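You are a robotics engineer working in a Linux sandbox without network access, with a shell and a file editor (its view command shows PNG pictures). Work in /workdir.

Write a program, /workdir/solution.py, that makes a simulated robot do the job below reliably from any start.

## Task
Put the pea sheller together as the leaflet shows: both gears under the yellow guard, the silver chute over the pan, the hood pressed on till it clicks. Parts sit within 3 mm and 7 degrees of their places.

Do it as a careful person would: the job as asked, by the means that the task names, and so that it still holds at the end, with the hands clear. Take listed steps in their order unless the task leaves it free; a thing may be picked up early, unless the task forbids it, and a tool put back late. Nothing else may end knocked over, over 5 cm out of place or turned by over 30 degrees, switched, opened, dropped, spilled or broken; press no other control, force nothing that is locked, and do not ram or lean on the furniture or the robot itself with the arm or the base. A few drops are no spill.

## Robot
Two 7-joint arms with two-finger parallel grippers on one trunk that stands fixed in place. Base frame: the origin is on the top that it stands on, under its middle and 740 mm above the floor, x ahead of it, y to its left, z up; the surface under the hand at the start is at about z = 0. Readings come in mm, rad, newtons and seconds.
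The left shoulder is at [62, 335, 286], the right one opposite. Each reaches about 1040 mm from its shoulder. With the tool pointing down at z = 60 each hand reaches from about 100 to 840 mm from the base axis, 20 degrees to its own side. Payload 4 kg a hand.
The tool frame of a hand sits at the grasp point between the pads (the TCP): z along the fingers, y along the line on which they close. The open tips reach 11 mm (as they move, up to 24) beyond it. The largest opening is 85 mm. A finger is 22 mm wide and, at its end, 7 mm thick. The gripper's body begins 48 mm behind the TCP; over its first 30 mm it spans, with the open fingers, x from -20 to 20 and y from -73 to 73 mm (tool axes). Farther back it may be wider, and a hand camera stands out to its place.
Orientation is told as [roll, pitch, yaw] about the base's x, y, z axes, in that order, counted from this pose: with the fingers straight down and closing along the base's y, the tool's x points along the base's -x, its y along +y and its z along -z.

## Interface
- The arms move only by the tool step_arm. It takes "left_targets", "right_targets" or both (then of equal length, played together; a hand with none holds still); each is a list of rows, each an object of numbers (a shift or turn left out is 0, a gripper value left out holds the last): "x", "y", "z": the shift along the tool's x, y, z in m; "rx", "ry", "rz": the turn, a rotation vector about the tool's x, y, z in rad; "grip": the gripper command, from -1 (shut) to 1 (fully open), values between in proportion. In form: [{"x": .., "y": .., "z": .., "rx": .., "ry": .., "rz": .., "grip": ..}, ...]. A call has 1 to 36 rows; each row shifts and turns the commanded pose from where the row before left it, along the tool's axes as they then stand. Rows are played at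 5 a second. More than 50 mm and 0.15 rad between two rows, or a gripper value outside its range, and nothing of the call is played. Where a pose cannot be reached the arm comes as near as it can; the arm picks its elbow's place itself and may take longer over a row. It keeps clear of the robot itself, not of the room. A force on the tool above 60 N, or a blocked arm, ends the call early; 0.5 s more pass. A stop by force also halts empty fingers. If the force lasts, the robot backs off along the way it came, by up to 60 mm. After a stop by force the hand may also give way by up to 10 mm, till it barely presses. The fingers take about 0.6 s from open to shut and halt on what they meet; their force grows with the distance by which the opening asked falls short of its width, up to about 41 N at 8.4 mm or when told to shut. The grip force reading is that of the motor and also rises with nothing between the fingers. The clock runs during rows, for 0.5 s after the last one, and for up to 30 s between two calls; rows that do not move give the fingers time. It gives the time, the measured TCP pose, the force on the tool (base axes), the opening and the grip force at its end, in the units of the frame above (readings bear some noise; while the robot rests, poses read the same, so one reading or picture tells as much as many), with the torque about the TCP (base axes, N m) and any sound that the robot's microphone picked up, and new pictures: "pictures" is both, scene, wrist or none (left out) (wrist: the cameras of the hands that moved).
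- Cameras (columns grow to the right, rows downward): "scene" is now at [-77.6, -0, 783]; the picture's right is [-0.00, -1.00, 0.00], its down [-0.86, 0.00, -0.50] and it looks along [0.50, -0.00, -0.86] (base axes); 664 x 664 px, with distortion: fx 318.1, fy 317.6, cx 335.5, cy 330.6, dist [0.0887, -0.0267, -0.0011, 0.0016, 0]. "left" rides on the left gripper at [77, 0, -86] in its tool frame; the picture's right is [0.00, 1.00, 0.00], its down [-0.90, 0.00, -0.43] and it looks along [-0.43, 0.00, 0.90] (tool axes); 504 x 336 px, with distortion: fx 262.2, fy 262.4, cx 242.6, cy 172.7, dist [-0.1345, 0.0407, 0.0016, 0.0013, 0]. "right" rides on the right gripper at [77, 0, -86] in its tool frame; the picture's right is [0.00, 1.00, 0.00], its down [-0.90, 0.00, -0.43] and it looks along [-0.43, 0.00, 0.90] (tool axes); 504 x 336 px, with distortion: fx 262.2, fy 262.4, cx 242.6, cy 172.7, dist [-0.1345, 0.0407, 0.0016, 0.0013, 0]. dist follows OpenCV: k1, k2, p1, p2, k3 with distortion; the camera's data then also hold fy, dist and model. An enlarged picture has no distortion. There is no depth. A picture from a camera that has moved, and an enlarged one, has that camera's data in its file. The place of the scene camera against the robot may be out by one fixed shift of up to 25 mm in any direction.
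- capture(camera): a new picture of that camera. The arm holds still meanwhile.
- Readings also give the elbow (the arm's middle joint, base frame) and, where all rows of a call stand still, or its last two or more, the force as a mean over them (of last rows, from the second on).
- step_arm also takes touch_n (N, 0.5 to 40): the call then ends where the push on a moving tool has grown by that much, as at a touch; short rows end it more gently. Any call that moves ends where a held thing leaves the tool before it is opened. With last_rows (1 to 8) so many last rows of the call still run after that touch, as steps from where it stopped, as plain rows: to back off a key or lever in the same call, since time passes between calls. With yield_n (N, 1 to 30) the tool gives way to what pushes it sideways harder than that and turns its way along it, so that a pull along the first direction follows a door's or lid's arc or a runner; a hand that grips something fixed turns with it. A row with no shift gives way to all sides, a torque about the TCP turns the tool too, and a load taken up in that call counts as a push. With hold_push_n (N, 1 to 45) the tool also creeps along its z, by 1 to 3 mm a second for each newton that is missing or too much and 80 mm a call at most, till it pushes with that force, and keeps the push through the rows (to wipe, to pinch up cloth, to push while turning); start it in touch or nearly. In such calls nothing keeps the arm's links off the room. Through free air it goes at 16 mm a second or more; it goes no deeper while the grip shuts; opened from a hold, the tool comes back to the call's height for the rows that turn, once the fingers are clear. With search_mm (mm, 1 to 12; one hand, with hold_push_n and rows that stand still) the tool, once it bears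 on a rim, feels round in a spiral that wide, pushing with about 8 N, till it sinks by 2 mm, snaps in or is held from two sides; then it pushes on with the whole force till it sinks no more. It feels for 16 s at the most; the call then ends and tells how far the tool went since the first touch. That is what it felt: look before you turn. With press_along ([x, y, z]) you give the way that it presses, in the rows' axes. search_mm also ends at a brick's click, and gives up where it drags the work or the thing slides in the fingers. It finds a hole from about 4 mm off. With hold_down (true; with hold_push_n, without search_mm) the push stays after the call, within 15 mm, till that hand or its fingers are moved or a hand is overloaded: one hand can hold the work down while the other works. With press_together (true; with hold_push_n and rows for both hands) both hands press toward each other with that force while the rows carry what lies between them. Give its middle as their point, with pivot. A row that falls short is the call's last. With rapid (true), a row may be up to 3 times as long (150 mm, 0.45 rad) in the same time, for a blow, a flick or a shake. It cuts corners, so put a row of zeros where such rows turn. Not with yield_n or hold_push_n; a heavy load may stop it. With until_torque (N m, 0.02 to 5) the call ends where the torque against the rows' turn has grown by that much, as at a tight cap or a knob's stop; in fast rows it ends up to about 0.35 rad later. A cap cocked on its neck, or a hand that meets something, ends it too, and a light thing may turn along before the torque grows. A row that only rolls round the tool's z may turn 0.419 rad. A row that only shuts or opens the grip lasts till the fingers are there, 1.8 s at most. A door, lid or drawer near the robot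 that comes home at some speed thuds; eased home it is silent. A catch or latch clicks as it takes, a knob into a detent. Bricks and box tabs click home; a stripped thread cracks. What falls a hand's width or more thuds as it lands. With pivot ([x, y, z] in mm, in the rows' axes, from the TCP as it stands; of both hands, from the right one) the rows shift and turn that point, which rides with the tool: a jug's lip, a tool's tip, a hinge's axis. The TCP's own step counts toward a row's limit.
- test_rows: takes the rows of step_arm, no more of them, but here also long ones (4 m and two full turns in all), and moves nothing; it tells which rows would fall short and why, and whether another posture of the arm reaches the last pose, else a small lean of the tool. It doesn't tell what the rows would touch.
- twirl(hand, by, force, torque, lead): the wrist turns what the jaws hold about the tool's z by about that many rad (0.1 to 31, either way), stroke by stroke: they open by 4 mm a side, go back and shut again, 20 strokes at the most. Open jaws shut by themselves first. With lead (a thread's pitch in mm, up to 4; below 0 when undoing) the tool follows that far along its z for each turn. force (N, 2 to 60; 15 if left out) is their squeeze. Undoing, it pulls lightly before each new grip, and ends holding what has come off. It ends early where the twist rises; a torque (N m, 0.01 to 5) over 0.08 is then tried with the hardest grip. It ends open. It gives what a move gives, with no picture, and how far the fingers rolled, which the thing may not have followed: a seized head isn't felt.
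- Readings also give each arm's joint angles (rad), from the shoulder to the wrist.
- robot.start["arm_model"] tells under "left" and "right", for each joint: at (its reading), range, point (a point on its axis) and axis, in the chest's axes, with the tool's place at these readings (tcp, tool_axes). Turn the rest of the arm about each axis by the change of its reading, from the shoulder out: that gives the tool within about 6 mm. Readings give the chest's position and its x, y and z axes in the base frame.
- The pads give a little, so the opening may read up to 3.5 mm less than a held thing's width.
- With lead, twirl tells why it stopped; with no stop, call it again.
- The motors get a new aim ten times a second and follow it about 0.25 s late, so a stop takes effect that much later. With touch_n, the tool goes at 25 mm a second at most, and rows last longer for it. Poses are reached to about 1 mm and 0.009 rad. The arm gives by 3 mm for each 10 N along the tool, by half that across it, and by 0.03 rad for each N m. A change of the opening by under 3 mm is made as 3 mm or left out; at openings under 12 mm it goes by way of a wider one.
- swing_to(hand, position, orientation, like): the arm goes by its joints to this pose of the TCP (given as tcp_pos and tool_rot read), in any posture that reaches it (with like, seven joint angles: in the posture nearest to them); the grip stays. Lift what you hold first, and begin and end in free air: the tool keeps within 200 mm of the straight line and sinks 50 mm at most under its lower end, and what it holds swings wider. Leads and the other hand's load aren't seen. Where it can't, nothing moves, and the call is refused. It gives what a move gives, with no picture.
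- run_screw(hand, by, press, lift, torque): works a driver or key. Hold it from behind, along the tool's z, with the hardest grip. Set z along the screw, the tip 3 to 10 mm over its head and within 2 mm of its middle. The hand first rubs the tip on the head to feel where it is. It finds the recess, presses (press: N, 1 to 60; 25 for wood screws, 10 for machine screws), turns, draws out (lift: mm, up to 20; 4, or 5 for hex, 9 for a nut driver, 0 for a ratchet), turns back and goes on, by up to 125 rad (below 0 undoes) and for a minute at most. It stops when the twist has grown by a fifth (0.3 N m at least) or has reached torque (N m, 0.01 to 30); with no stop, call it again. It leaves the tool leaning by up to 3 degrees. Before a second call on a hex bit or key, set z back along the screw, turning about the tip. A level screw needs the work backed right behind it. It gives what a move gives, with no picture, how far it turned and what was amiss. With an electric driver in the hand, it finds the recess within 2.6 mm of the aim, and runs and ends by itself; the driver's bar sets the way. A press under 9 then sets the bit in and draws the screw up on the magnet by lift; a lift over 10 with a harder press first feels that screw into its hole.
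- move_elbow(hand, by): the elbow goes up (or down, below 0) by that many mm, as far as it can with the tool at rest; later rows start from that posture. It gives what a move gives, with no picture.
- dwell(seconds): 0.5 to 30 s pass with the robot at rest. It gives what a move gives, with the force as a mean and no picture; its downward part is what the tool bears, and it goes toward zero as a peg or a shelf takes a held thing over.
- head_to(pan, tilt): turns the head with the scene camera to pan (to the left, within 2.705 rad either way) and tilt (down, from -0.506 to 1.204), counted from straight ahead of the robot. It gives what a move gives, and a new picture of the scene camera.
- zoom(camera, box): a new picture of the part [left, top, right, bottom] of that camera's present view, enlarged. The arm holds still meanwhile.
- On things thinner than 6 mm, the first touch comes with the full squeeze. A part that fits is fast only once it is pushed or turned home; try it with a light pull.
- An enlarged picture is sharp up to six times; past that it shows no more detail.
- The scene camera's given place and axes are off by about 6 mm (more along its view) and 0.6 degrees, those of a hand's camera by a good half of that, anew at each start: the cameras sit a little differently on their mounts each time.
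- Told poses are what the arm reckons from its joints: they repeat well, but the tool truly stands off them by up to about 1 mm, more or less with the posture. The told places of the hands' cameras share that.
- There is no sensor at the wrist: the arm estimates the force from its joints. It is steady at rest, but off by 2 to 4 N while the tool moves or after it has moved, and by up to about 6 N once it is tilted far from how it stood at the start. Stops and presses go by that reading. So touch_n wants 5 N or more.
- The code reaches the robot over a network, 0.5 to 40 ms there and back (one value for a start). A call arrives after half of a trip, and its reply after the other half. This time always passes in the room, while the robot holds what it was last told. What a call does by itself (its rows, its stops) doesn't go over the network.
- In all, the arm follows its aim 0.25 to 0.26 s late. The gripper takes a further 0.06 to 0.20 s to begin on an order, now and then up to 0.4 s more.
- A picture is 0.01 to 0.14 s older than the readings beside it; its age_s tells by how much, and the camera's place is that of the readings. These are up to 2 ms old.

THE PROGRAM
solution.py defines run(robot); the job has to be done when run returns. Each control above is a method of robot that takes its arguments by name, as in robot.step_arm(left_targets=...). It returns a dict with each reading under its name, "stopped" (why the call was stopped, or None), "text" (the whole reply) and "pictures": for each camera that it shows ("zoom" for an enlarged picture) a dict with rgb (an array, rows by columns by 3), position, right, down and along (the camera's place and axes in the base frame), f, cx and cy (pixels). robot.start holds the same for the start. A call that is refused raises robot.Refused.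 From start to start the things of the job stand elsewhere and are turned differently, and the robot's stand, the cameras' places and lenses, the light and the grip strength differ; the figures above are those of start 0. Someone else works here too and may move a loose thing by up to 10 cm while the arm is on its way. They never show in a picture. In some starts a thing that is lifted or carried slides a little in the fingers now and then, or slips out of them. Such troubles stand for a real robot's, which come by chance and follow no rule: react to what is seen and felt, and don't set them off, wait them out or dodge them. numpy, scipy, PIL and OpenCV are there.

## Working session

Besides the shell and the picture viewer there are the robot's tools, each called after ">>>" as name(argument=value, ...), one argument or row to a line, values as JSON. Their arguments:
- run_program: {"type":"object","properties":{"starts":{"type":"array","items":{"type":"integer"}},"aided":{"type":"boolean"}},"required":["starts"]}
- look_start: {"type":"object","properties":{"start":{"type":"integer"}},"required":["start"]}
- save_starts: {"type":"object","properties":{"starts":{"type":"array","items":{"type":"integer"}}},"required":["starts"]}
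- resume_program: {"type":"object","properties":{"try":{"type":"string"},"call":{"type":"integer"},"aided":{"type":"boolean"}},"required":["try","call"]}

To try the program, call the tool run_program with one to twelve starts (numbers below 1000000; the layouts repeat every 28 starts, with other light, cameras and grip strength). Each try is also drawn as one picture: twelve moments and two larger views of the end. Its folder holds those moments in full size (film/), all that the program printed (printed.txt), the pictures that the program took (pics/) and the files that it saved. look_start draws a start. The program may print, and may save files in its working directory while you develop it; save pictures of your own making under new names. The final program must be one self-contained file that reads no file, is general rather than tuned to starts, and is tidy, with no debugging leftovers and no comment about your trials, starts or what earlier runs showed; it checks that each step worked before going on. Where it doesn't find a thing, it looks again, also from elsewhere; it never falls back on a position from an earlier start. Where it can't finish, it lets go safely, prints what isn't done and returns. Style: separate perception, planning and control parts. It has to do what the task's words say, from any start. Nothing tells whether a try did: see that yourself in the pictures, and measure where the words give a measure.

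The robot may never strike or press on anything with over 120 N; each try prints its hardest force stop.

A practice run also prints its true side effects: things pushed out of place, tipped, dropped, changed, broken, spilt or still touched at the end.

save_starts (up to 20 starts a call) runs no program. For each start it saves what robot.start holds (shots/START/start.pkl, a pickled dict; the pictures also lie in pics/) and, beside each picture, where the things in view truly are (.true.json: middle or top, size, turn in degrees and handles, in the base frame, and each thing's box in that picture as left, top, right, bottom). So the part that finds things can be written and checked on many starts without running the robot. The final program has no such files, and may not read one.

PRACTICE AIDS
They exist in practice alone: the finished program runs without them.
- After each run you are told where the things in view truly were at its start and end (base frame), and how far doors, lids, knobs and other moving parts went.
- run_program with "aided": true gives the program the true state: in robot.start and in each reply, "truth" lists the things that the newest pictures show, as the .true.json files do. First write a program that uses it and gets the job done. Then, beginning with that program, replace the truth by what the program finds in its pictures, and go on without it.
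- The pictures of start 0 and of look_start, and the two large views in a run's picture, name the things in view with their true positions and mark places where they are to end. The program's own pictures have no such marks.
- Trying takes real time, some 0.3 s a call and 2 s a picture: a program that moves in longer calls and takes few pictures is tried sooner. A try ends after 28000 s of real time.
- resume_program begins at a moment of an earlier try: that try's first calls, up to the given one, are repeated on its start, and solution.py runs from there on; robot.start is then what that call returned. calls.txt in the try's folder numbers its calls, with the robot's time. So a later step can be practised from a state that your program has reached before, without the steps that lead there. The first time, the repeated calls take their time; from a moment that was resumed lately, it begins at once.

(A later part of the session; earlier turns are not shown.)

```bash
cd /workdir; sed -n 1,330p src/60_job.py
```

```text
# =============================================================================================
# The job
# =============================================================================================

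class Stuck(Exception):
    """The job can't go on."""


class Mover:
    """Takes the hands from place to place, and notices when that fails."""

    def __init__(self, rig, planner):
        self.rig, self.planner = rig, planner
        self.fall = None        # where a part was last lost from the fingers

    def check_load(self, arm):
        if arm.load and arm.width < arm.load.width - 4.2:
            name, arm.load, self.fall = arm.load.kind.name, None, arm.tool[:3, 3]
            raise Setback(f'the {name} slipped out of the fingers')

    def follow(self, arm, path, stride=47):
        arrived = self.rig.travel(arm, path, stride)
        if self.rig.blocked:
            self.planner.leeway = -12
        self.check_load(arm)
        if not arrived:
            raise Setback(f'the {arm.name} hand fell short of where it was sent')

    def try_going(self, arm, goals):
        """Go to the first of these poses to which there is a way; that pose, or None."""
        for goal in goals:
            path = self.planner.route(arm, goal)
            if path:
                self.follow(arm, path)
                return goal
        return None

    def go(self, arm, *goals):
        """Go to one of these poses, if need be by way of home; that pose."""
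        goal = self.try_going(arm, goals)
        if goal is None and not arm.at_home:
            self.park(arm)
            goal = self.try_going(arm, goals)
        if goal is None:
            raise Setback(f'the {arm.name} hand has no clear way')
        return goal

    def park(self, arm):
        if arm.at_home:
            return
        path = self.planner.way_home(arm)
        if not path:
            raise Setback(f'the {arm.name} hand has no clear way home')
        self.follow(arm, path)
        self.rig.swing(arm, arm.home, arm.ready)
        self.check_load(arm)
        if not arm.at_home and self.try_going(arm, [arm.home]) is None:
            raise Setback(f'the {arm.name} arm could not swing home')

    def clear_way_for(self, arm):
        for other in self.rig.arms:
            if other is not arm:
                self.park(other)


class Scout:
    """Finds out where things are, and keeps the bench's record of them true."""

    def __init__(self, mover, cameras, bench):
        self.mover, self.planner, self.arms = mover, mover.planner, mover.rig.arms
        self.cameras, self.bench = cameras, bench
        self.calibrated = []
        self.mirages = []       # the kind and the place of each sighting that a closer look disproved
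        self.lots = np.random.default_rng(0)

    def in_reach(self, points):
        reach = np.min([np.linalg.norm(points[:, :2] - arm.chain.shoulder[:2], axis=1) for arm in self.arms], axis=0)
        return (reach < 1080) & (points[:, 0] > -80)

    def overview(self):
        for arm in self.arms:
            self.mover.park(arm)
        return self.cameras.overview()

    def first_views(self):
        """The table as the head sees it, and then as each hand does from high above."""
        yield self.overview()
        for arm in self.arms:
            self.mover.clear_way_for(arm)
            ahead = np.array([450, .3 * arm.chain.shoulder[1], 0])
            if self.mover.try_going(arm, self.planner.lookouts(arm, ahead, 520, [(1.6, 0), (.4, 0)])) is not None:
                yield self.cameras.all_round(arm)

    def find_frame(self):
        for view in self.first_views():
            self.find_leaflet(view)
            for frame in discover(view, {FRAME: 1}, lambda kind, points: self.in_reach(points)):
                self.bench.frame = Body(FRAME.shape, planar(*frame.pose[:2, 3], yaw_of(frame.pose)))
                self.bench.ground += footprint(self.bench.frame)
                return True
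        raise Setback('the frame is not in sight')

    def find_leaflet(self, view):
        at = discover_leaflet(view, self.in_reach)
        if at is not None:
            self.bench.loose = [thing for thing in self.bench.loose if thing.kind is not LEAFLET]
            self.bench.loose.append(Thing(LEAFLET.shape, planar(*at[:2, 3], yaw_of(at)), 8, LEAFLET))

    def circle(self, arm, body, height, distance):
        """Take a hand round a body, halting at up to four sides; each time, the point at which its camera aims."""
        self.mover.clear_way_for(arm)
        for bearing, tilt in ((.5, 0), (1.6, .3), (2.7, -.2), (3.8, .1)):
            bearings = itertools.product((bearing, bearing - .35, bearing + .35), (tilt, tilt - .3, tilt + .3))
            middle = np.r_[body.pose[:2, 3], height]
            if self.mover.try_going(arm, self.planner.lookouts(arm, middle, distance, bearings)) is not None:
                yield middle

    def calibrate(self, arm):
        """Look at the frame from all sides, to learn where it is and how the hand's camera sits on its mount."""
        frame, views = self.bench.frame, []
        for middle in self.circle(arm, frame, 72, 290):
            views.append(self.cameras.close_up(arm, [middle], 135, but=frame))
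            if not self.calibrated and len(views) == 1:
                seen = locate_near(views[0], FRAME, frame.pose, 50)
                if seen.score < SURE:
                    views.clear()
                    continue
                correction = planar(*seen.pose[:2, 3], yaw_of(seen.pose)) @ inverse(frame.pose)
                for body in self.bench.bodies():
                    body.pose = correction @ body.pose
        spread = (2, 2, .3, .002, .002, .003) if self.calibrated else (6, 6, .3, .002, .002, .03)
        at, error, score = calibrate(views, frame.pose, spread) if len(views) > 1 else (None, None, 0)
        if score < SURE:
            raise Setback(f"the {arm.name} hand's camera could not be checked against the frame")
        self.cameras.errors[arm.name] = self.cameras.errors[arm.name] @ error
        if not self.calibrated:
            frame.pose = at
        arm.correct((frame.pose - at)[:3, 3])
        self.calibrated.append(arm)
        return True

    def correct_overview(self, view):
        """Correct the scene camera's pose by where it shows the frame."""
        frame = self.bench.frame.pose
        view.hiders += self.bench.seated
        seen = locate_near(view, FRAME, frame, 50)
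        if seen.score > SURE - .15:
            error = inverse(view.camera) @ frame @ inverse(seen.pose) @ view.camera
            self.cameras.errors['scene'] = self.cameras.errors['scene'] @ error
            view.camera = view.camera @ error
        view.hiders.append(Body(FRAME.shape, frame, 2))

    def take_stock(self, view):
        """Check the known things against a view, and look in it for those that are missing."""
        fixed, things, claims = view.hiders, list(self.bench.loose), []
        for thing in things:
            view.hiders = fixed + [other for other in things if other is not thing]
            level = thing.kind is not LEAFLET and not thing.astray
            seen = level and refine(view, thing.shape, thing.pose, lying_spread(thing.kind), 3)
            if seen and seen.shown > .6:
                self.bench.loose.remove(thing)
                if seen.score > SURE - .08:
                    claims.append((thing.kind, replace(seen, pose=thing.pose, score=seen.score + .08)))
        view.hiders = fixed + [Body(thing.shape, thing.pose, max(4, thing.blur)) for thing in self.bench.loose]
        for kinds in ((REST,), PARTS):
            self.look_for(view, kinds, claims=[claim for claim in claims if claim[0] in kinds])

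    def look_for(self, view, kinds, **options):
        """Enter in the record the missing things of these kinds that a view shows on the table."""
        def allowed(kind, points):
            fooled = sum(np.linalg.norm(points[:, :2] - spot[:2], axis=1) < 25
                         for other, spot in self.mirages if other is kind)
            return (fooled < 2) & self.in_reach(points) & ~self.bench.on_board(points)
        for thing in discover(view, {kind: self.bench.missing(kind) for kind in kinds}, allowed, **options):
            self.bench.add(thing.kind, thing.pose)

    def survey(self):
        view = self.overview()
        self.correct_overview(view)
        self.find_leaflet(view)
        self.take_stock(view)
        return view

    def search(self, view, kinds, looks):
        """Find the missing parts of these kinds, lying in any way: in an overview, and then with the hands'
        cameras, first at hidden places and where one fell."""
        grid = np.stack(np.meshgrid(np.arange(0, 1060, 30.), np.arange(-600, 500, 30.), 20.), axis=-1).reshape(-1, 3)
        grid = grid[self.in_reach(grid) & (self.bench.within_table(grid) > -110)]
        grid = grid[[min(body.clearance(point[None]) for body in view.hiders) > 0 for point in grid]]
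        need = np.where(view.shows(grid), .1, 1)
        if self.mover.fall is not None:
            need *= .05 + np.exp(-np.sum((grid - self.mover.fall)[:, :2] ** 2, axis=1) / 220 ** 2)
        for looks_left in range(looks, -1, -1):
            self.look_for(view, kinds, anyhow=True)
            if not any(self.bench.missing(kind) for kind in kinds):
                return
            if looks_left:
                arm, seen = self.go_looking(grid, need)
                need[seen] *= .15
                view = self.cameras.all_round(arm)
                view.hiders += [self.bench.frame, *self.bench.seated]
                self.take_stock(view)
        self.mirages.clear()

    def go_looking(self, grid, need):
        """Take a hand to where it sees the most of the points that need a look; the arm, and those points."""
        options, bodies = [], self.bench.bodies() + [Body(HEAD_POST, np.eye(4))] + [arm.foot for arm in self.arms]
        for arm, target in itertools.product(self.arms, thinned(grid[need > .5 * need.max()], 12)):
            for tool in self.planner.lookouts(arm, target, 330, [(.4, 0), (1.6, 0), (3.1, 0), (3.1, .6)]):
                local = apply(inverse(tool @ arm.mount), grid)
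                seen = np.all(np.abs(local[:, :2]) < local[:, 2:] * (.75, .45), axis=1) & (local[:, 2] < 520)
                if self.planner.strain(arm, tool) < np.inf and seen.any():
                    seen[seen] = in_sight(grid[seen], apply(tool, arm.mount[:3, 3]), bodies)
                    options.append((need[seen].sum(), arm, tool, seen))
        for _, arm, tool, seen in sorted(options, key=lambda option: -option[0]):
            self.mover.clear_way_for(arm)
            if self.mover.try_going(arm, [tool]) is not None:
                return arm, seen
        raise Setback('there is nowhere left to look from')

    def look_closely(self, arm, thing):
        """Find a thing exactly, from a hand that stands before it."""
        kind = thing.kind
        view = self.cameras.close_up(arm, apply(thing.pose, kind.shape.verts), 24, but=thing)
        if thing.astray:
            seen = locate(view, kind.shape, [thing.pose], 5, (2, 2, 1, .02, .02, .02))
        else:
            seen = locate_afresh(view, kind, thing.pose)
        if seen.score < SURE - .15 * thing.astray:
            self.doubt(arm, thing)
            raise Setback(f'the {kind.name} is not where it was seen')
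        thing.pose = right_way_round(view, kind, seen).pose

    def check_grip(self, arm, also=()):
        """See how the part sits in the fingers; the view in which that was seen, with some other points."""
        load = arm.load
        view = self.cameras.close_up(arm, np.vstack([apply(arm.held().pose, load.kind.shape.verts), *also]), 14)
        seen = locate_held(view, load.kind, arm.tool, load.grip)
        if seen.score < SURE - .1:
            raise Setback(f'the {load.kind.name} is not seen in the fingers')
        load.grip = inverse(arm.tool) @ seen.pose
        view.hiders.append(arm.held())
        return view

    def check_aim(self, arm, step):
        """See the held part and its seat in one picture, and correct the arm's reckoning by it."""
        frame = self.bench.frame
        seat = apply(frame.pose, step.seat)
        view = self.check_grip(arm, [seat + 45 * way for way in (X, -X, Y, -Y)])
        view.hiders.remove(frame)
        seen = refine(view, FRAME.shape, frame.pose, (1.5, 1.5, .4, .002, .002, .003), 2.6)
        if seen.shown > .1 and seen.score > SURE * ramp(seen.shown, .05, .3):
            arm.correct(seat - apply(seen.pose, step.seat))

    def face(self, arm, points, but=None):
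        """Take a hand to where its camera sees the most of these points."""
        bodies, bearings = self.bench.bodies(but), itertools.product(np.arange(8) * np.pi / 4, (0, .35, -.35))
        tools = self.planner.lookouts(arm, points.mean(0), 230, bearings)
        self.mover.clear_way_for(arm)
        self.mover.go(arm, *sorted(tools, key=lambda at: -in_sight(points, apply(at, arm.mount[:3, 3]), bodies).sum()))

    def inspect(self, thing):
        """Find a thing and its neighbours exactly, with whichever hand gets a view of them."""
        for arm in sorted(self.arms, key=lambda arm: abs(np.linalg.norm(thing.centre - arm.chain.shoulder) - 600)):
            try:
                self.face(arm, apply(thing.pose, thinned(thing.shape.points, 150)), but=thing)
            except Setback:
                continue
            self.look_closely(arm, thing)
            view = self.cameras.close_up(arm, [thing.centre], ELBOW_ROOM)
            for other in self.bench.loose:
                near = 0 < np.linalg.norm(other.centre - thing.centre) < ELBOW_ROOM
                if near and other.kind is not LEAFLET and not other.astray:
                    view.hiders.remove(other)
                    seen = locate_near(view, other.kind, other.pose, 10)
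                    other.pose = seen.pose if seen.score > CLEAR else other.pose
                    view.hiders.append(other)
            return

    def check_seat(self, arm, step):
        """Whether a part that was felt to go home is in its seat; one that is plainly caught above it counts as
        loose again. The first look is from where the hand is."""
        seat, shape = self.bench.seat(step), step.kind.shape
        for from_here in (True, False):
            if not from_here:
                self.face(arm, apply(seat, thinned(shape.points, 150)))
            seen = locate_seated(self.cameras.close_up(arm, apply(seat, shape.verts), 20), step.kind, seat)
            if self.bench.holds(step, seen.pose, 4.5) and seen.score > SURE - .08:
                break
        else:
            if seen.score > SURE + .15:
                self.bench.add(step.kind, seen.pose, astray=True)
                return False
        self.bench.fill(step)
        return True

    def doubt(self, arm, thing):
        """Forget a thing that wasn't as it was seen. If it lay astray, or has misled before, look all round there."""
        again = any(kind is thing.kind and np.linalg.norm(spot - thing.centre) < 25 for kind, spot in self.mirages)
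        self.bench.loose.remove(thing)
        self.mirages.append((thing.kind, thing.centre))
        if again or thing.astray:
            self.hunt(arm, thing, [thing.kind])

    def hunt(self, arm, body, kinds):
        """Look from all sides for missing parts of these kinds, lying in any way round where a body is or was, and
        then whether the parts that only stand in a low rim have been knocked out of it."""
        centre, height = np.r_[body.pose[:2, 3], 72], 95 if body is self.bench.frame else body.centre[2]
        views = [self.cameras.in_detail(arm, middle, 140) for middle in self.circle(arm, body, height, 310)]
        if len(views) < 2:
            return
        for kind in kinds:
            self.fish(Dragnet(views, kind, centre, self.bench.bodies(), self.lots))
        for step in STEPS:
            thing = self.bench.sitter(step)
            if thing and step.kind in (PAN, GUARD):
                self.recheck(Dragnet(views, step.kind, centre, self.bench.bodies(thing), self.lots), step)

    def fish(self, net):
        """Enter in the record what a dragnet finds, which may have dropped into a seat or be caught above it."""
        steps = [step for step in STEPS if step.kind is net.kind and not self.bench.sitter(step)]
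        seen = net.haul([shifted(self.bench.seat(step), Z * height) for step in steps for height in range(0, 65, 4)])
        if seen.score > SURE + .05:
            filled = [step for step in steps if self.bench.holds(step, seen.pose)]
            if filled:
                self.bench.fill(filled[0])
            else:
                self.bench.add(net.kind, seen.pose, astray=not net.kind.lies_flat(seen.pose))
```

```bash
cd /workdir; sed -n 330,616p src/60_job.py
```

```text
                self.bench.add(net.kind, seen.pose, astray=not net.kind.lies_flat(seen.pose))

    def recheck(self, net, step):
        """Take a part off the record of seated ones if the views plainly show it elsewhere, or its seat empty."""
        home = net.fitted(step.kind.shape, self.bench.seat(step))
        if home.shown < .25 or (home.score > SURE and self.bench.holds(step, home.pose)):
            return
        seen = net.haul([home.pose])
        if seen.score > SURE + .1 and not self.bench.holds(step, seen.pose):
            self.bench.unseat(step, seen.pose)
        elif seen.score < SURE - .1:
            self.bench.seated.remove(self.bench.sitter(step))

    def track_down(self, kind):
        """Find a missing part about the frame or, failing that, anywhere on the table."""
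        self.hunt(self.lots.choice(self.arms), self.bench.frame, [kind])
        if self.bench.missing(kind):
            self.search(self.survey(), [kind], 10)


class Job:
    """Handles the parts, step by step."""

    def __init__(self, robot):
        self.rig = Rig(robot)
        self.arms = self.rig.arms
        self.bench = Bench(self.arms)
        self.planner = Planner(self.arms, self.bench, self.rig.reaches)
        self.mover = Mover(self.rig, self.planner)
        self.scout = Scout(self.mover, Cameras(self.rig, self.bench), self.bench)
        self.checked_fall = None

    def busy_arm(self):
        """The arm that is away from home, if one is."""
        return min(self.arms, key=lambda arm: arm.at_home)

    def approach(self, plan, things):
        """Bring a hand before one of these things and find it exactly; how 'plan' goes on from there, if at all."""
        for _ in range(4):
            transfer = plan(things)
            if transfer is None:
                return None
            arm, things = transfer.arm, [transfer.thing]
            self.mover.clear_way_for(arm)
            self.rig.open_to(arm, transfer.opening)
            self.mover.follow(arm, transfer.path)
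            self.scout.look_closely(arm, transfer.thing)
            transfer = plan(things)
            if transfer and transfer.arm is arm and len(transfer.path) == 1:
                return transfer
        return None

    def next_move(self, step):
        """Stand ready to take a step's part or, if it can't be come at, to take a neighbour out of its way or to
        drag it into the open."""
        known, plan = self.bench.known(step.kind), functools.partial(self.planner.transfer, step)
        things = [thing for thing in known if self.bench.on_board(thing.centre)] or known
        thing, move = things[0], self.approach(plan, things)
        if move:
            return move
        self.scout.inspect(thing)
        neighbours = [other for other in self.bench.loose if other is not thing and other.kind in PARTS
                      and np.linalg.norm(other.centre - thing.centre) < ELBOW_ROOM + other.shape.radius / 2]
        remedies = [(functools.partial(self.planner.clearing, thing), neighbours), (self.planner.dragging, [thing])]
        for plan, things in [(plan, things), *(remedies[::-1] if thing.astray else remedies)]:
            move = self.approach(plan, things)
            if move:
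                return move
        self.scout.doubt(self.busy_arm(), thing)
        raise Setback(f'there is no way to take the {step.kind.name}')

    def drag(self, move):
        """Bear on a thing with the fingertips, and draw it along."""
        arm = move.arm
        self.mover.follow(arm, [move.tool], 15)
        if not self.rig.feel(arm, shifted(move.tool, -Z * (FINGER_GAP + 8)), 2, 7):
            self.rig.play(arm, [shifted(arm.tool, -2.5 * Z)])
            self.rig.feel(arm, shifted(arm.aim, move.stroke), 5, 18)
            move.thing.pose = shifted(move.thing.pose, (arm.tool - move.tool)[:3, 3] * (1, 1, 0))
        raised = shifted(arm.tool, Z * (move.tool - arm.tool)[2, 3])
        self.mover.follow(arm, [raised, backed(raised, LOOK_BACK)], 15)
        self.scout.look_closely(arm, move.thing)

    def pick(self, transfer):
        arm, thing, grasp = transfer.arm, transfer.thing, transfer.grasp
        tool, width = thing.pose @ grasp.closing, grasp.pinch.width
        self.rig.open_to(arm, transfer.opening)
        self.mover.follow(arm, [backed(tool, LOOK_BACK - 15)], 30)
        if not self.rig.feel(arm, tool, 5, 8):
            self.give_up(transfer, f'the fingers touched something at the {thing.kind.name}')
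        self.rig.set_jaws(arm, max(width - thing.kind.squeeze, .3))
        if not width - 4 < arm.width < width + 2.5:
            self.give_up(transfer, f'the fingers did not close on the {thing.kind.name}')
        self.bench.take(thing)
        arm.load = Load(thing.kind, inverse(grasp.held), width)
        self.mover.follow(arm, [shifted(arm.tool, shift) for shift in transfer.lift], 10)

    def give_up(self, transfer, reason):
        """Draw back from a grasp that has failed."""
        arm, thing = transfer.arm, transfer.thing
        self.rig.open_to(arm, transfer.opening)
        self.rig.travel(arm, [backed(thing.pose @ transfer.grasp.closing, LOOK_BACK)], 15)
        self.scout.doubt(arm, thing)
        raise Setback(reason)

    def release(self, arm, spare, *retreat):
        """Open by that much, and go through these poses."""
        self.rig.set_jaws(arm, arm.load.width + spare)
        arm.load = None
        self.rig.travel(arm, list(retreat), 20)

    def lay_down(self, arm, spot):
        kind = arm.load.kind
        self.bench.taken.append(Thing(kind.shape, spot.rest, kind=kind))
        self.mover.go(arm, shifted(spot.release @ inverse(arm.load.grip), 25 * Z))
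        with contextlib.suppress(Setback):
            self.scout.check_grip(arm)
        tool = spot.release @ inverse(arm.load.grip)
        if angle_between(tool, arm.tool) < .5 and height_of(tool, arm.load.width) > -5:
            self.mover.follow(arm, [shifted(tool, 15 * Z)], 20)
        lowest = min(apply(arm.held().pose, kind.shape.verts)[:, 2].min() + 1, height_of(arm.tool, arm.load.width) - 1)
        self.rig.feel(arm, shifted(arm.tool, -Z * lowest), 3, 7)
        self.mover.check_load(arm)
        self.release(arm, 20, backed(arm.tool, 30), shifted(backed(arm.tool, 30), 35 * Z))
        self.bench.add(kind, spot.rest)

    def put_back(self, arm):
        """Lay down what the hand holds, wherever there is room."""
        spot = self.planner.way_down(arm)
        if not spot:
            self.mover.park(arm)
            spot = self.planner.way_down(arm)
        if not spot:
            raise Setback(f'there is no room to lay the {arm.load.kind.name} down')
        self.lay_down(arm, spot)

    def line_up(self, arm, step):
        """Hold the part right over its seat; the tool's pose when the part is seated."""
        hover = Z * (step.mouth + HOVER - step.seat[2])
        for _ in range(5):
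            self.scout.check_aim(arm, step)
            held = inverse(arm.load.grip)
            target = min(self.planner.seat_poses(step), key=lambda at: angle_between(at @ held, arm.tool))
            if step.kind in (CRANK, PLAIN):
                roll = rotvec_of((target @ held)[:3, :3] @ arm.tool[:3, :3].T) @ target[:3, 0]
                target = target @ pose(rotation=turn(-X * roll))
            tool = target @ held
            if not self.planner.can_seat(arm, step, target, held, arm.load.width, 0):
                raise Setback(f'the {step.kind.name} sits badly in the fingers')
            if gap_between(shifted(tool, hover), arm.tool) < 5 and angle_between(tool, arm.tool) < .07:
                return tool
            self.mover.go(arm, shifted(tool, hover))
        raise Setback(f"the {step.kind.name} won't keep still in the fingers")

    def lower(self, arm, step, tool):
        """Lower the part by feel; whether it got down to its seat. One that only grazed a chamfer goes on at the
        second try."""
        def short():
            self.mover.check_load(arm)
            return arm.tool[2, 3] - tool[2, 3] - step.drop > 2.5
        bottom = shifted(tool, Z * (step.drop or -1))
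        if not self.rig.feel(arm, bottom, 3.5, 11) and short():
            self.rig.feel(arm, bottom, 3.5, 11)
        for _ in range(2):
            if short() and not step.drop:
                self.rig.probe(arm)
        return not short()

    def insert(self, arm, step, target):
        depth = step.mouth - step.seat[2]
        self.mover.go(arm, shifted(target @ inverse(arm.load.grip), Z * (depth + HOVER)))
        for offset in ((0, 0), (0, 0), (1.2, 0), (-1.2, 0)):
            tool = shifted(self.line_up(arm, step), self.bench.frame.pose[:3, :2] @ offset)
            self.mover.follow(arm, [shifted(tool, Z * (depth + 4))], 8)
            if self.lower(arm, step, tool):
                return self.release(arm, 8, shifted(arm.tool, 15 * Z), shifted(arm.tool, max(depth + 35, 60) * Z))
            self.mover.follow(arm, [shifted(arm.tool, Z * (depth + HOVER - (arm.tool - tool)[2, 3]))], 10)
        raise Setback(f"the {step.kind.name} doesn't go down into its seat")

    def place(self, step):
        """Take a part to its seat, or to a better place on the table; whether it is then seated."""
        if self.bench.missing(step.kind):
            self.scout.track_down(step.kind)
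        if self.bench.sitter(step):
            return True
        if not self.bench.known(step.kind):
            raise Setback(f'no {step.kind.name} is to be found')
        transfer = self.next_move(step)
        if isinstance(transfer, Drag):
            self.drag(transfer)
            return False
        self.pick(transfer)
        if transfer.laying:
            self.lay_down(transfer.arm, transfer.laying)
            return False
        self.rig.heard = ''
        self.insert(transfer.arm, step, transfer.target)
        if not self.scout.check_seat(transfer.arm, step):
            raise Setback(f'the {step.kind.name} is caught above its seat')
        return True

    def press_home(self, step):
        """Press on the hood's handle with shut fingertips, harder and harder, until it clicks."""
        arm, frame = self.busy_arm(), self.bench.frame.pose
        top = apply(frame, step.seat + Z * (HOOD.shape.hi[2] + tip_reach(0)))
        tools = [pose(top + 25 * Z, frame[:3, :3] @ turn(Z * k * np.pi / 2) @ TOOL_DOWN) for k in range(4)]
        self.rig.set_jaws(arm, 0)
        above = self.mover.go(arm, *sorted(tools, key=lambda tool: abs(spin_between(arm.tool, tool))))
        self.rig.feel(arm, shifted(above, -28 * Z), 3, 6)
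        if abs(arm.tool[2, 3] - top[2]) < 4:
            for newtons in (15, 25, 35, 45):
                if not self.rig.heard_click():
                    self.rig.press(arm, newtons)
            if not self.rig.heard_click():
                self.rig.play(arm, between(arm.aim, shifted(arm.aim, -4.5 * Z), 1))
        self.rig.travel(arm, [shifted(arm.tool, 85 * Z)], 15)
        self.rig.set_jaws(arm, 50)
        if not self.rig.heard_click():
            self.bench.unseat(step, self.bench.seat(step))
            raise Setback('the hood did not click')

    def attempt(self, step):
        """Make one move toward doing a step, or an earlier one that has come undone; whether all these are done."""
        undone = [other for other in STEPS[:STEPS.index(step) + 1] if not self.bench.sitter(other)]
        if undone and not (self.place(undone[0]) and len(undone) == 1):
            return False
        if step.kind is HOOD and not self.rig.heard_click():
            self.press_home(step)
        return True

    def recover(self):
        for arm in self.arms:
            if arm.load:
                self.put_back(arm)
        fall, frame = self.mover.fall, self.bench.frame
        if fall is not self.checked_fall and np.linalg.norm((fall - frame.pose[:3, 3])[:2]) < 220:
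            self.checked_fall = fall
            self.scout.hunt(self.busy_arm(), frame, self.bench.lost())
        if self.scout.calibrated:
            self.scout.survey()

    def persist(self, tries, action, *arguments):
        """Repeat an action until it says that it is done, recovering from setbacks."""
        trouble = None
        for _ in range(tries):
            try:
                if trouble:
                    self.recover()
                trouble = None
                if action(*arguments):
                    return
            except Setback as setback:
                print(f'Setback: {setback}.')
                trouble = setback
        raise Stuck(trouble or 'it takes too many moves')

    def prepare(self):
        self.persist(2, self.scout.find_frame)
        for arm in self.arms:
            self.persist(3, self.scout.calibrate, arm)
        with contextlib.suppress(Setback):
            self.scout.search(self.scout.survey(), PARTS, 4)

    def fit(self, step):
        self.persist(12, self.attempt, step)

    def wind_up(self):
        """Lay down whatever is still held, and take the hands away."""
        for arm in sorted(self.arms, key=lambda arm: arm.at_home):
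            for _ in range(3):
                with contextlib.suppress(Setback):
                    if arm.load:
                        self.put_back(arm)
                    self.mover.park(arm)


def run(robot):
    job = Job(robot)
    try:
        job.prepare()
        for step in STEPS:
            job.fit(step)
        print('The pea sheller is put together, and its hood has clicked.')
    except Stuck as trouble:
        undone = [step.kind.name for step in STEPS if not job.bench.sitter(step)]
        print(f'Stopped, as {trouble}. Not in place:', ', '.join(undone))
    job.wind_up()
```

```bash
cd /workdir; cat src/50_control.py; cat src/00_head.py; cat dev/debug.py
```

```text
# =============================================================================================
# Control: the arms and the cameras
# =============================================================================================

class Setback(Exception):
    """Something went wrong that another attempt may mend."""


def tool_pose(position, angles):
    return pose(position, Rotation.from_euler('xyz', angles).as_matrix() @ TOOL_DOWN)


def camera_pose(picture):
    axes = np.c_[picture['right'], picture['down'], picture['along']]
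    return pose(picture['position'], Rotation.from_matrix(axes).as_matrix())


class Arm:
    """One arm: what was last read of it, and what it holds."""

    def __init__(self, name, start):
        self.name = name
        self.chain = Chain(start['arm_model'][name], pose(start['chest position'], np.transpose(start['chest axes'])))
        self.ready = np.array([.1, .1, 0, 1.1, 0, 1.65, 1.57])
        self.home = self.chain.forward(self.ready)[0]
        self.porch = self.chain.forward(self.ready + .5 * np.eye(7)[0])[0]     # from here the joints swing home
        self.parked = self.chain.bodies(self.ready, 85, 8)
        self.foot = self.parked[0]
        self.load = None
        self.trail = []             # the waypoints that the hand has passed since it was last at home
        self.bias = np.zeros(3)     # from where the joints say that the tool is, to where it is
        self.read(start)
        self.aim = self.tool
        self.mount = inverse(self.tool) @ camera_pose(start['pictures'][name])

    def read(self, reply):
        self.tool = tool_pose(self.bias + reply[f'{self.name}_tcp_pos'], reply[f'{self.name}_tool_rot'])
        self.joints = np.array(reply[f'{self.name}_joint angles'], float)
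        self.width = float(np.clip(reply[f'{self.name}_gripper_width'], 0, 85))
        self.held_up = np.linalg.norm(reply[f'{self.name}_force']) > 8
        self._bodies = None

    def sent_to(self, aim):
        """Keep track of the commanded pose, from which rows count. It isn't told, but each call ends close to it
        unless something holds the hand up."""
        close = gap_between(aim, self.tool) < 2.5 and angle_between(aim, self.tool) < .025
        self.aim = aim if self.held_up else part_way(aim, self.tool, .15 if close else 1)

    def correct(self, shift):
        """From now on, take the tool to be that far across the table from where it was thought to be."""
        shift = shift * (1, 1, 0)
        self.bias, self.tool, self.aim = self.bias + shift, shifted(self.tool, shift), shifted(self.aim, shift)

    @property
    def at_home(self):
        return gap_between(self.tool, self.home) < 15

    def bodies(self):
        self._bodies = self._bodies or self.chain.bodies(self.joints, self.width, 8)
        return self._bodies

    def hand(self):
        return Body(draw_hand(round(self.load.width if self.load else self.width)), self.tool, .8)

    def held(self):
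        return Body(self.load.kind.shape, self.tool @ self.load.grip, 1)


class Rig:
    """The robot's controls, in poses instead of rows."""

    def __init__(self, robot):
        self.robot = robot
        self.arms = [Arm(name, robot.start) for name in HANDS]
        self.heard = ''
        self.blocked = False        # whether the room stopped an arm in the last rows played

    def call(self, control, **arguments):
        try:
            reply = getattr(self.robot, control)(**arguments)
        except self.robot.Refused as refusal:
            raise Setback(f'the robot refused {control}: {refusal}') from None
        for arm in self.arms:
            if f'{arm.name}_tcp_pos' in reply:
                arm.read(reply)
        self.heard += str(reply.get('heard') or '')
        return reply

    @staticmethod
    def rows(start, poses):
        steps = [inverse(a) @ b for a, b in zip([start] + poses, poses)]
        return [dict(zip(('x', 'y', 'z', 'rx', 'ry', 'rz'), map(float, np.r_[step[:3, 3] / 1000, rotvec_of(step)])))
                for step in steps]

    def reaches(self, arm, waypoints):
        """Whether the robot says that the arm can follow a path once the other one is parked."""
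        try:
            reply = self.robot.test_rows(**{f'{arm.name}_targets': self.rows(arm.aim, waypoints[:36])})
        except self.robot.Refused:
            return False
        in_the_way = 'other arm' in reply['text'] and not all(other.at_home for other in self.arms if other is not arm)
        return in_the_way or 'fall short' not in reply['text']

    def play(self, arm, poses, **options):
        """Go through the poses, one a row; whether that ended unhindered."""
        for first in range(0, len(poses), 36):
            batch = poses[first:first + 36]
            stopped = self.call('step_arm', **{f'{arm.name}_targets': self.rows(arm.aim, batch)}, **options)['stopped']
            arm.sent_to(arm.tool if stopped else batch[-1])
            self.blocked = 'blocked' in (stopped or '')
            if stopped:
                return False
        return True

    def travel(self, arm, waypoints, stride=47):
        """Go along straight lines through free air, halting at corners; whether the hand got there.
        An arm that is blocked on the way goes back a little."""
        poses, ends, joints = [], [arm.aim] + waypoints, arm.joints
        arm.trail = ends[:-1] if arm.at_home else arm.trail + ends[:-1]
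        for index, (start, goal) in enumerate(zip(ends, waypoints)):
            if gap_between(start, goal) > .02 or angle_between(start, goal) > .001:
                leg, joints = paced(arm.chain, joints, start, goal, stride)
                poses += leg
                onward = ends[min(index + 2, len(waypoints))] - goal
                if gap_between(start, goal) > 8 and unit((goal - start)[:3, 3]) @ unit(onward[:3, 3]) < .8:
                    poses.append(goal)
        unhindered = self.play(arm, poses or waypoints[-1:])
        if self.blocked and poses:
            passed = np.argmin([gap_between(at, arm.tool) + 300 * angle_between(at, arm.tool) for at in poses])
            self.play(arm, between(arm.aim, (ends[:1] * 2 + poses)[passed], 20))
            self.blocked = True
        return unhindered and gap_between(arm.tool, waypoints[-1]) < 6 and angle_between(arm.tool, waypoints[-1]) < .05

    def swing(self, arm, tool, joints):
        """Go by the joints to a pose, in the posture nearest to these joint angles."""
        angles = Rotation.from_matrix(tool[:3, :3] @ TOOL_DOWN.T).as_euler('xyz')
        with contextlib.suppress(Setback):
            reply = self.call('swing_to', hand=arm.name, position=(tool[:3, 3] - arm.bias).tolist(),
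                              orientation=angles.tolist(), like=joints.tolist())
            arm.sent_to(arm.tool if reply['stopped'] else tool)

    def feel(self, arm, goal, stride, touch):
        """Go slowly to a pose, and stop if the push on the tool grows by 'touch' newtons."""
        return self.play(arm, between(arm.aim, goal, stride), touch_n=touch)

    def set_jaws(self, arm, width):
        self.call('step_arm', **{f'{arm.name}_targets': [{'grip': float(np.clip(width / 42.5 - 1, -1, 1))}]})

    def open_to(self, arm, width):
        if abs(arm.width - width) > 3:
            self.set_jaws(arm, width)

    def probe(self, arm):
        """With a part caught on a rim, feel round in a spiral until it sinks. A spiral that runs out leaves the
        commanded pose off the tool, so the arm is then told to be where it is."""
        reply = self.call('step_arm', **{f'{arm.name}_targets': [{'z': 0.0}] * 5}, hold_push_n=12, search_mm=4,
                          press_along=(-arm.tool[2, :3]).tolist())
        arm.sent_to(arm.tool)
        if not reply['stopped']:
            self.swing(arm, arm.tool, arm.joints)

    def press(self, arm, newtons):
        """Push along the tool with that force. The arm gives, so the commanded pose then lies well past the tool."""
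        self.call('step_arm', **{f'{arm.name}_targets': [{'z': 0.0}] * 12}, hold_push_n=newtons)
        arm.sent_to(arm.tool)

    def heard_click(self):
        return 'click' in self.heard or 'snap' in self.heard


class Cameras:
    """Takes enlarged pictures, with each camera's pose corrected by what has been learnt of its error."""

    def __init__(self, rig, bench):
        self.rig, self.bench = rig, bench
        self.lenses = rig.robot.start['pictures']
        self.errors = {name: np.eye(4) for name in self.lenses}

    def frame_of(self, name, camera, points):
        """The box in a camera's plain picture that holds these points."""
        lens = self.lenses[name]
        local = apply(inverse(camera @ self.errors[name]), points)
        flat = np.clip(local[:, :2] / np.maximum(local[:, 2:], 1), -1.1, 1.1)
        squared = np.sum(flat ** 2, axis=1, keepdims=True)
        first, second = lens.get('dist', (0, 0))[:2]
        pixels = flat * (1 + first * squared + second * squared ** 2) * lens['f'] + (lens['cx'], lens['cy'])
        size = np.array(lens['rgb'].shape[1::-1])
        lo, hi = np.clip(pixels.min(0), 0, size), np.clip(pixels.max(0), 0, size)
        extent = size * np.clip(np.max((hi - lo) / size), .22, 1)
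        corner = np.clip((lo + hi - extent) / 2, 0, size - extent)
        return corner, extent

    def take(self, name, corner, extent, hiders):
        size = np.tile(self.lenses[name]['rgb'].shape[1::-1], 2)
        frame = np.clip(np.r_[corner, corner + extent], 0, size)
        picture = self.rig.call('zoom', camera=name, box=[int(side) for side in frame])['pictures']['zoom']
        bias = sum(arm.bias for arm in self.rig.arms if arm.name == name)
        return View(picture['rgb'], picture['f'], (picture['cx'], picture['cy']),
                    shifted(camera_pose(picture), bias) @ self.errors[name], hiders)

    def tiled(self, name, corner, extent, hiders):
        return stitched([self.take(name, corner + extent / 2 * np.array(tile) - 4, extent / 2 + 8, hiders)
                         for tile in itertools.product((0, 1), repeat=2)])

    def robot_bodies(self, but=None):
        limbs = [body for arm in self.rig.arms if arm is not but for body in arm.bodies()]
        return [Body(HEAD_POST, np.eye(4), 4)] + limbs

    def overview(self):
        """The whole table, as the scene camera sees it."""
        corners = np.array([(x, y, 0) for x in (-40, 1090) for y in (-560, 520)])
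        window = self.frame_of('scene', camera_pose(self.lenses['scene']), corners)
        return self.tiled('scene', *window, self.robot_bodies())

    def all_round(self, arm):
        """All that a hand's camera sees."""
        size = np.array(self.lenses[arm.name]['rgb'].shape[1::-1])
        return self.tiled(arm.name, np.zeros(2), size, self.robot_bodies(arm) + [arm.foot, arm.hand()])

    def window(self, arm, points, margin):
        """The box in the picture of a hand's camera that holds the space round these points."""
        around = (np.asarray(points)[:, None] + margin * np.vstack([np.eye(3), -np.eye(3)])).reshape(-1, 3)
        return self.frame_of(arm.name, arm.tool @ arm.mount, around)

    def close_up(self, arm, points, margin, but=None):
        """The space round these points, as a hand's camera sees it, with all known things in it."""
        hiders = [arm.hand(), Body(HEAD_POST, np.eye(4), 2), arm.foot, *self.bench.bodies(but)]
        return self.take(arm.name, *self.window(arm, points, margin), hiders)

    def in_detail(self, arm, point, margin):
        """The space round a point, as a hand's camera sees it in four pictures."""
        hiders = [arm.hand(), Body(HEAD_POST, np.eye(4), 2), arm.foot]
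        return self.tiled(arm.name, *self.window(arm, [point], margin), hiders)
"""Put the pea sheller together as its leaflet shows.

The file has six parts: geometry, the kit's drawings, perception, planning, control, and the job that joins them.
Lengths are in mm, angles in rad, and poses are 4 x 4 matrices.
"""
import contextlib
import functools
import itertools
from dataclasses import dataclass, replace

import cv2
import numpy as np
from numpy.lib.stride_tricks import sliding_window_view
from scipy.optimize import least_squares
from scipy.spatial import ConvexHull
from scipy.spatial.transform import Rotation



# ======================= development wrapper (not part of the final program) =======================
import pickle, time, os, traceback, builtins
np.set_printoptions(precision=2, suppress=True, linewidth=220)
_KINDS = {k.name: k for k in PARTS + (REST, LEAFLET, FRAME)}
class _P(pickle.Pickler):
    def persistent_id(self, o):
        if isinstance(o, Kind): return ('kind', o.name)
        if isinstance(o, Shape):
            for k in _KINDS.values():
                if k.shape is o: return ('shape', k.name)
            if o is HEAD_POST: return ('post', 0)
            return _MADE.get(id(o))
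class _U(pickle.Unpickler):
    def find_class(self, m, n): return globals()[n] if n in ('View', 'Body', 'Thing', 'Sighting', 'Load') else super().find_class(m, n)
    def persistent_load(self, p):
        return {'kind': lambda n: _KINDS[n], 'shape': lambda n: _KINDS[n].shape, 'post': lambda n: HEAD_POST, 'hand': draw_hand, 'limb': draw_limb}[p[0]](p[1])
_MADE = {}
def _track(tag, f):
    def g(n):
        s = f(n); _MADE[id(s)] = (tag, n); return s
    return g
draw_hand, draw_limb = _track('hand', draw_hand), _track('limb', draw_limb)
def _plain(o):
    if isinstance(o, View): return ('View', o.rgb, o.f, o.middle, o.camera, [_plain(h) for h in o.hiders], o.light)
    if isinstance(o, Body): return ('Body', o.shape, o.pose, o.blur, getattr(o, 'kind', None), getattr(o, 'astray', False))
    if isinstance(o, Sighting): return ('Sighting', o.pose, o.score, o.shown, o.colours)
    if isinstance(o, (list, tuple)): return ('List', [_plain(x) for x in o])
    return None if callable(o) else o
def _back(o):
    if not isinstance(o, tuple): return o
    if o[0] == 'View': return View(*o[1:5], [_back(h) for h in o[5]], o[6])
    if o[0] == 'Body': return Thing(*o[1:])
    if o[0] == 'Sighting': return Sighting(*o[1:])
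    return [_back(x) for x in o[1]]
def _load(path):
    with open(path, 'rb') as f:
        while True:
            try: yield _back(_U(f).load())
            except (EOFError, pickle.UnpicklingError): return
class _Spy:
    def __init__(s, robot):
        s.r, s.start, s.Refused, s.n, s.t, s.truth = robot, robot.start, robot.Refused, 0, 0, []
        s.log, s.cases, s.calls = open('log.txt', 'w'), open('cases.pkl', 'wb'), open('calls.pkl', 'wb')
        pickle.dump(robot.start, open('start.pkl', 'wb'))
    def say(s, *a): builtins.print(f'{s.t:6.1f} #{s.n:<3d}', *a, file=s.log, flush=True)
    def case(s, *a): _P(s.cases).dump(_plain(a)); s.cases.flush()
    def __getattr__(s, name):
        def call(**kw):
            try: r = getattr(s.r, name)(**kw)
            except s.Refused as e:
                s.n += 1; s.say('   REFUSED', name, str(e)[:200]); raise
            s.n += 1; s.t = r.get('t', s.t)
            if name not in ('zoom', 'test_rows'): s.truth = []
            if r.get('pictures') and 'truth' in r: s.truth = s.truth + [t for t in r['truth'] if t['centre'] not in [u['centre'] for u in s.truth]]
            pickle.dump((s.n, name, kw, {k: v for k, v in r.items() if k != 'pictures'}), s.calls); s.calls.flush()
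            if name == 'test_rows' and 'fall short' in r['text']: s.say('   test:', r['text'][:150])
            if r.get('stopped'): s.say('   STOP', r['stopped'], [(k, r[k]) for k in r if k.endswith('_force') and 'grip' not in k and k[:4] in str(kw)[:8]])
            extra = {k: v for k, v in r.items() if not k.startswith(('left', 'right', 'chest', 'head', 'every row')) and 'of its own' not in k and k not in ('t', 'text', 'stopped', 'truth', 'pictures')}
            if extra: s.say('   EXTRA', str(extra)[:260])
            return r
        return call
    def near(s, kind, at):
        name = 'roller hood' if kind is HOOD else kind.name; c = apply(at, kind.shape.centre)
        T = [t for t in s.truth if t['name'] == name]
        if not T: return ''
        t = min(T, key=lambda t: np.linalg.norm(t['centre'] - c))
        return f"err {c - t['centre']} yaw {(np.degrees(yaw_of(at)) - t['yaw'] + 90) % 180 - 90:.1f} tilt {np.degrees(np.arccos(np.clip(at[2, 2], -1, 1))):.1f}/{t['tilt']}"
_read = Arm.read
Arm.read = lambda a, reply: (_read(a, reply), setattr(a, 'force', np.array(reply[a.name + '_force'], float)))[0]
_run = run
def run(robot):
    spy = _Spy(robot); G = globals(); depth = [0]
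    G['print'] = lambda *a: spy.say('PRINT', *a)
    def see(name, show):
        f = G[name]
        def g(*a):
            depth[0] += 1
            try: r = f(*a)
            finally: depth[0] -= 1
            if not depth[0] and show(a, r) is not None: spy.case(name, spy.n, a, r, {'t': spy.truth}); spy.say('  ', name, show(a, r))
            return r
        G[name] = g
    std = lambda a, r: f'{a[1].name} {r.score:.2f} shown {r.shown:.2f} at {apply(r.pose, a[1].shape.centre)} {spy.near(a[1], r.pose)}'
    see('locate_near', lambda a, r: std(a, r) + f' moved {gap_between(a[2], r.pose):.1f}')
    see('locate_lying', std); see('locate_seated', lambda a, r: std(a, r) + f' off {apply(r.pose, a[1].shape.middle) - apply(a[2], a[1].shape.middle)}')
    see('locate_held', lambda a, r: std(a, r) + f' slid {a[2][:3, :3].T @ (r.pose - a[2] @ a[3])[:3, 3]} {np.degrees(rotvec_of(inverse(a[2]) @ r.pose @ inverse(a[3])))}')
    see('refine', lambda a, r: f'frame {r.score:.2f} {(r.pose - a[2])[:3, 3]} {np.degrees(rotvec_of(inverse(a[2]) @ r.pose))}' if a[1] is FRAME.shape else None)
    see('calibrate', lambda a, r: f'{len(a[0])} views {r[2]:.2f} frame {r[0][:3, 3]} {np.degrees(rotvec_of(r[0]))} cam {r[1][:3, 3]} {np.degrees(rotvec_of(r[1]))}')
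    see('discover_leaflet', lambda a, r: 'None' if r is None else f'{r[:3, 3]} {yaw_of(r):.2f} {spy.near(LEAFLET, r)}')
    see('locate_afresh', lambda a, r: std(a, r) + f' moved {gap_between(a[2], r.pose):.1f} turned {np.degrees(angle_between(a[2], r.pose)):.0f}')
    see('locate', lambda a, r: f'astray {r.score:.2f} shown {r.shown:.2f} moved {gap_between(a[2][0], r.pose):.1f}')
    haul = Dragnet.haul
    def hauled(net, hunches):
        depth[0] += 1
        try: r = haul(net, hunches)
        finally: depth[0] -= 1
        spy.case('haul', spy.n, [net.views, net.kind, net.centre, hunches], r, {'t': spy.truth})
        spy.say('PRINT', 'haul', net.kind.name[:6], len(net.views), f'{r.score:.2f} shown {r.shown:.2f} at {(apply(r.pose, net.kind.shape.centre) - net.centre * (1, 1, 0)).round()} {spy.near(net.kind, r.pose)}')
        return r
    Dragnet.haul = hauled
    recheck = Scout.recheck
    def rechecked(sc, net, step):
        h = net.fitted(step.kind.shape, sc.bench.seat(step)); off = inverse(sc.bench.seat(step)) @ h.pose
        spy.say('PRINT', f'home {step.kind.name[:4]} {h.score:.2f}/{h.shown:.2f} {np.linalg.norm(apply(off, step.kind.shape.middle) - step.kind.shape.middle):.1f} {angle_between(off, np.eye(4)):.2f}')
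        recheck(sc, net, step)
    Scout.recheck = rechecked
    d = G['discover']
    def discover(*a, **k):
        depth[0] += 1
        try: r = d(*a, **k)
        finally: depth[0] -= 1
        old = [c[1].pose for c in k.get('claims', ())]; R = r; r = [(t.kind, t.pose) for t in R]
        if any(a[1].values()): spy.say('   discover', 'missing', {q.name: n - sum(f is q for f, _ in r) for q, n in a[1].items() if n > sum(f is q for f, _ in r)}, *[f'{q.name} {apply(x, q.shape.centre).round()} {spy.near(q, x)};' for q, x in r if not any(x is o for o in old)])
        return R
    G['discover'] = discover
    def note(cls, name, before=None, after=None):
        f = getattr(cls, name, None)
        def g(self, *a, **k):
            if before: spy.say(name, before(self, *a, **k))
            r = f(self, *a, **k)
            if after: spy.say('  ', name, after(self, r, *a, **k))
            return r
        if f: setattr(cls, name, g)
    def checkpoint(j, step):
        i = STEPS.index(step); b = j.bench
        with open(f'state{i}.pkl', 'wb') as f: _P(f).dump(_plain((spy.n, b.frame, b.loose, b.seated, np.array(b.ground), dict(j.scout.cameras.errors, bias=[a.bias for a in j.arms]))))
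        return f'==== {i} {step.kind.name}'
    note(Job, 'fit', checkpoint)
    note(Job, 'pick', lambda j, t: f'{t.arm.name} {t.thing.kind.name} final={not t.laying} pinch {t.thing.kind.pinches.index(t.grasp.pinch)} lean {np.degrees(lean_of(t.thing.pose @ t.grasp.closing)):.0f} skew {angle_between(t.grasp.held, t.grasp.closing):.1f} open {t.opening:.0f}',
         lambda j, r, t: f'width {t.arm.width:.1f}/{t.grasp.pinch.width} q {t.arm.joints}')
    note(Rig, 'feel', None, lambda j, r, arm, goal, *a: f'{r} off {(arm.tool - goal)[:3, 3]} F {arm.force}')
    note(Rig, 'press', None, lambda j, r, arm, *a: f'{a} at {arm.tool[:3, 3]} F {arm.force}')
    note(Rig, 'swing', lambda j, arm, *a: f'{arm.name} {arm.joints}', lambda j, r, arm, *a: f'{arm.joints}')
    def travelled(j, r, arm, w, *a):
        return f'{arm.name} {r} to {w[-1][:3, 3]} off {(arm.tool - w[-1])[:3, 3]} {np.degrees(angle_between(arm.tool, w[-1])):.1f} w {arm.width:.1f}'
    note(Rig, 'travel', None, travelled)
    for n in ('lay_down', 'put_back', 'press_home', 'recover', 'release'): note(Job, n, lambda *a, **k: '')
    note(Planner, 'way_back', None, lambda j, r, arm: f'{r is not None} {arm.joints}')
    for n in ('survey', 'search', 'face', 'inspect', 'hunt'): note(Scout, n, lambda *a, **k: '')
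    note(Rig, 'probe', None, lambda j, r, arm: f'at {arm.tool[:3, 3]}')
    note(Planner, 'way_out', None, lambda j, r, arm: f'{r is not None} {arm.joints}')
    note(Cameras, 'overview', None, lambda j, r: spy.case('overview', spy.n, [r], None, {'t': spy.truth}))
    note(Cameras, 'all_round', None, lambda j, r, arm: spy.case('all_round', spy.n, [r], None, {'t': spy.truth}))
    if DROPS:
        # DROPS = (chance, most, radius about the frame, earliest steps to choose from)
        rng = np.random.default_rng(int(sum(robot.start['left_tcp_pos']) * 10 + robot.start['pictures']['scene']['f'] * 100)); play = Rig.play; plan = {}; jobs = []; init = Job.__init__
        Job.__init__ = lambda j, r: (init(j, r), jobs.append(j))[0]; first = rng.choice(DROPS[3])
        def dropping(rig, arm, poses, **o):
            b = jobs[0].bench
            if arm.load and not o and arm.load not in plan and len(b.seated) >= first and gap_between(poses[-1], arm.aim) > 60 and sum(plan.values()) < DROPS[1]:
                near = [k for k, p in enumerate(poses[:33]) if np.linalg.norm((p - b.frame.pose)[:2, 3]) < DROPS[2]]
                plan[arm.load] = bool(near) and rng.random() < DROPS[0]
                if plan[arm.load]:
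                    k = max(0, rng.choice(near) - 1); rows = rig.rows(arm.aim, poses[:k + 3]); rows[k]['grip'] = min(1., (arm.load.width + 8) / 42.5 - 1)
                    rig.call('step_arm', **{arm.name + '_targets': rows}); arm.sent_to(poses[:k + 3][-1])
                    spy.say('PRINT', 'PROVOKED', arm.load.kind.name[:6], (poses[k] - b.frame.pose)[:3, 3].round())
                    rig.set_jaws(arm, max(arm.load.width - arm.load.kind.squeeze, .3)); return False
            return play(rig, arm, poses, **o)
        Rig.play = dropping
    if RESUME:
        folder, index = RESUME; now = robot.start; spy.start = pickle.load(open(f'/workdir/runs/{folder}/start.pkl', 'rb'))
        def prepare(j):
            spy.n, frame, j.bench.loose, j.bench.seated, ground, j.scout.cameras.errors = next(_load(f'/workdir/runs/{folder}/state{index}.pkl'))
            j.bench.frame, j.bench.ground = Body(frame.shape, frame.pose), list(ground)
            j.scout.calibrated = list(j.arms)
            for a, b in zip(j.arms, j.scout.cameras.errors.pop('bias', np.zeros((2, 3)))): a.correct(b)
            j.rig.call('step_arm', left_targets=[{'x': 0.}])
            for a in j.arms: a.sent_to(a.tool)
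        Job.prepare = prepare; fit = Job.fit
        Job.fit = lambda j, step: fit(j, step) if STEPS.index(step) >= index else None
    if LAST is not None:
        fit2 = Job.fit; Job.fit = lambda j, step: fit2(j, step) if STEPS.index(step) <= LAST else None
    try: _run(spy)
    except Exception:
        spy.say(traceback.format_exc()); builtins.print(traceback.format_exc()[-400:])
    spy.say('END cpu', round(time.process_time()))
```

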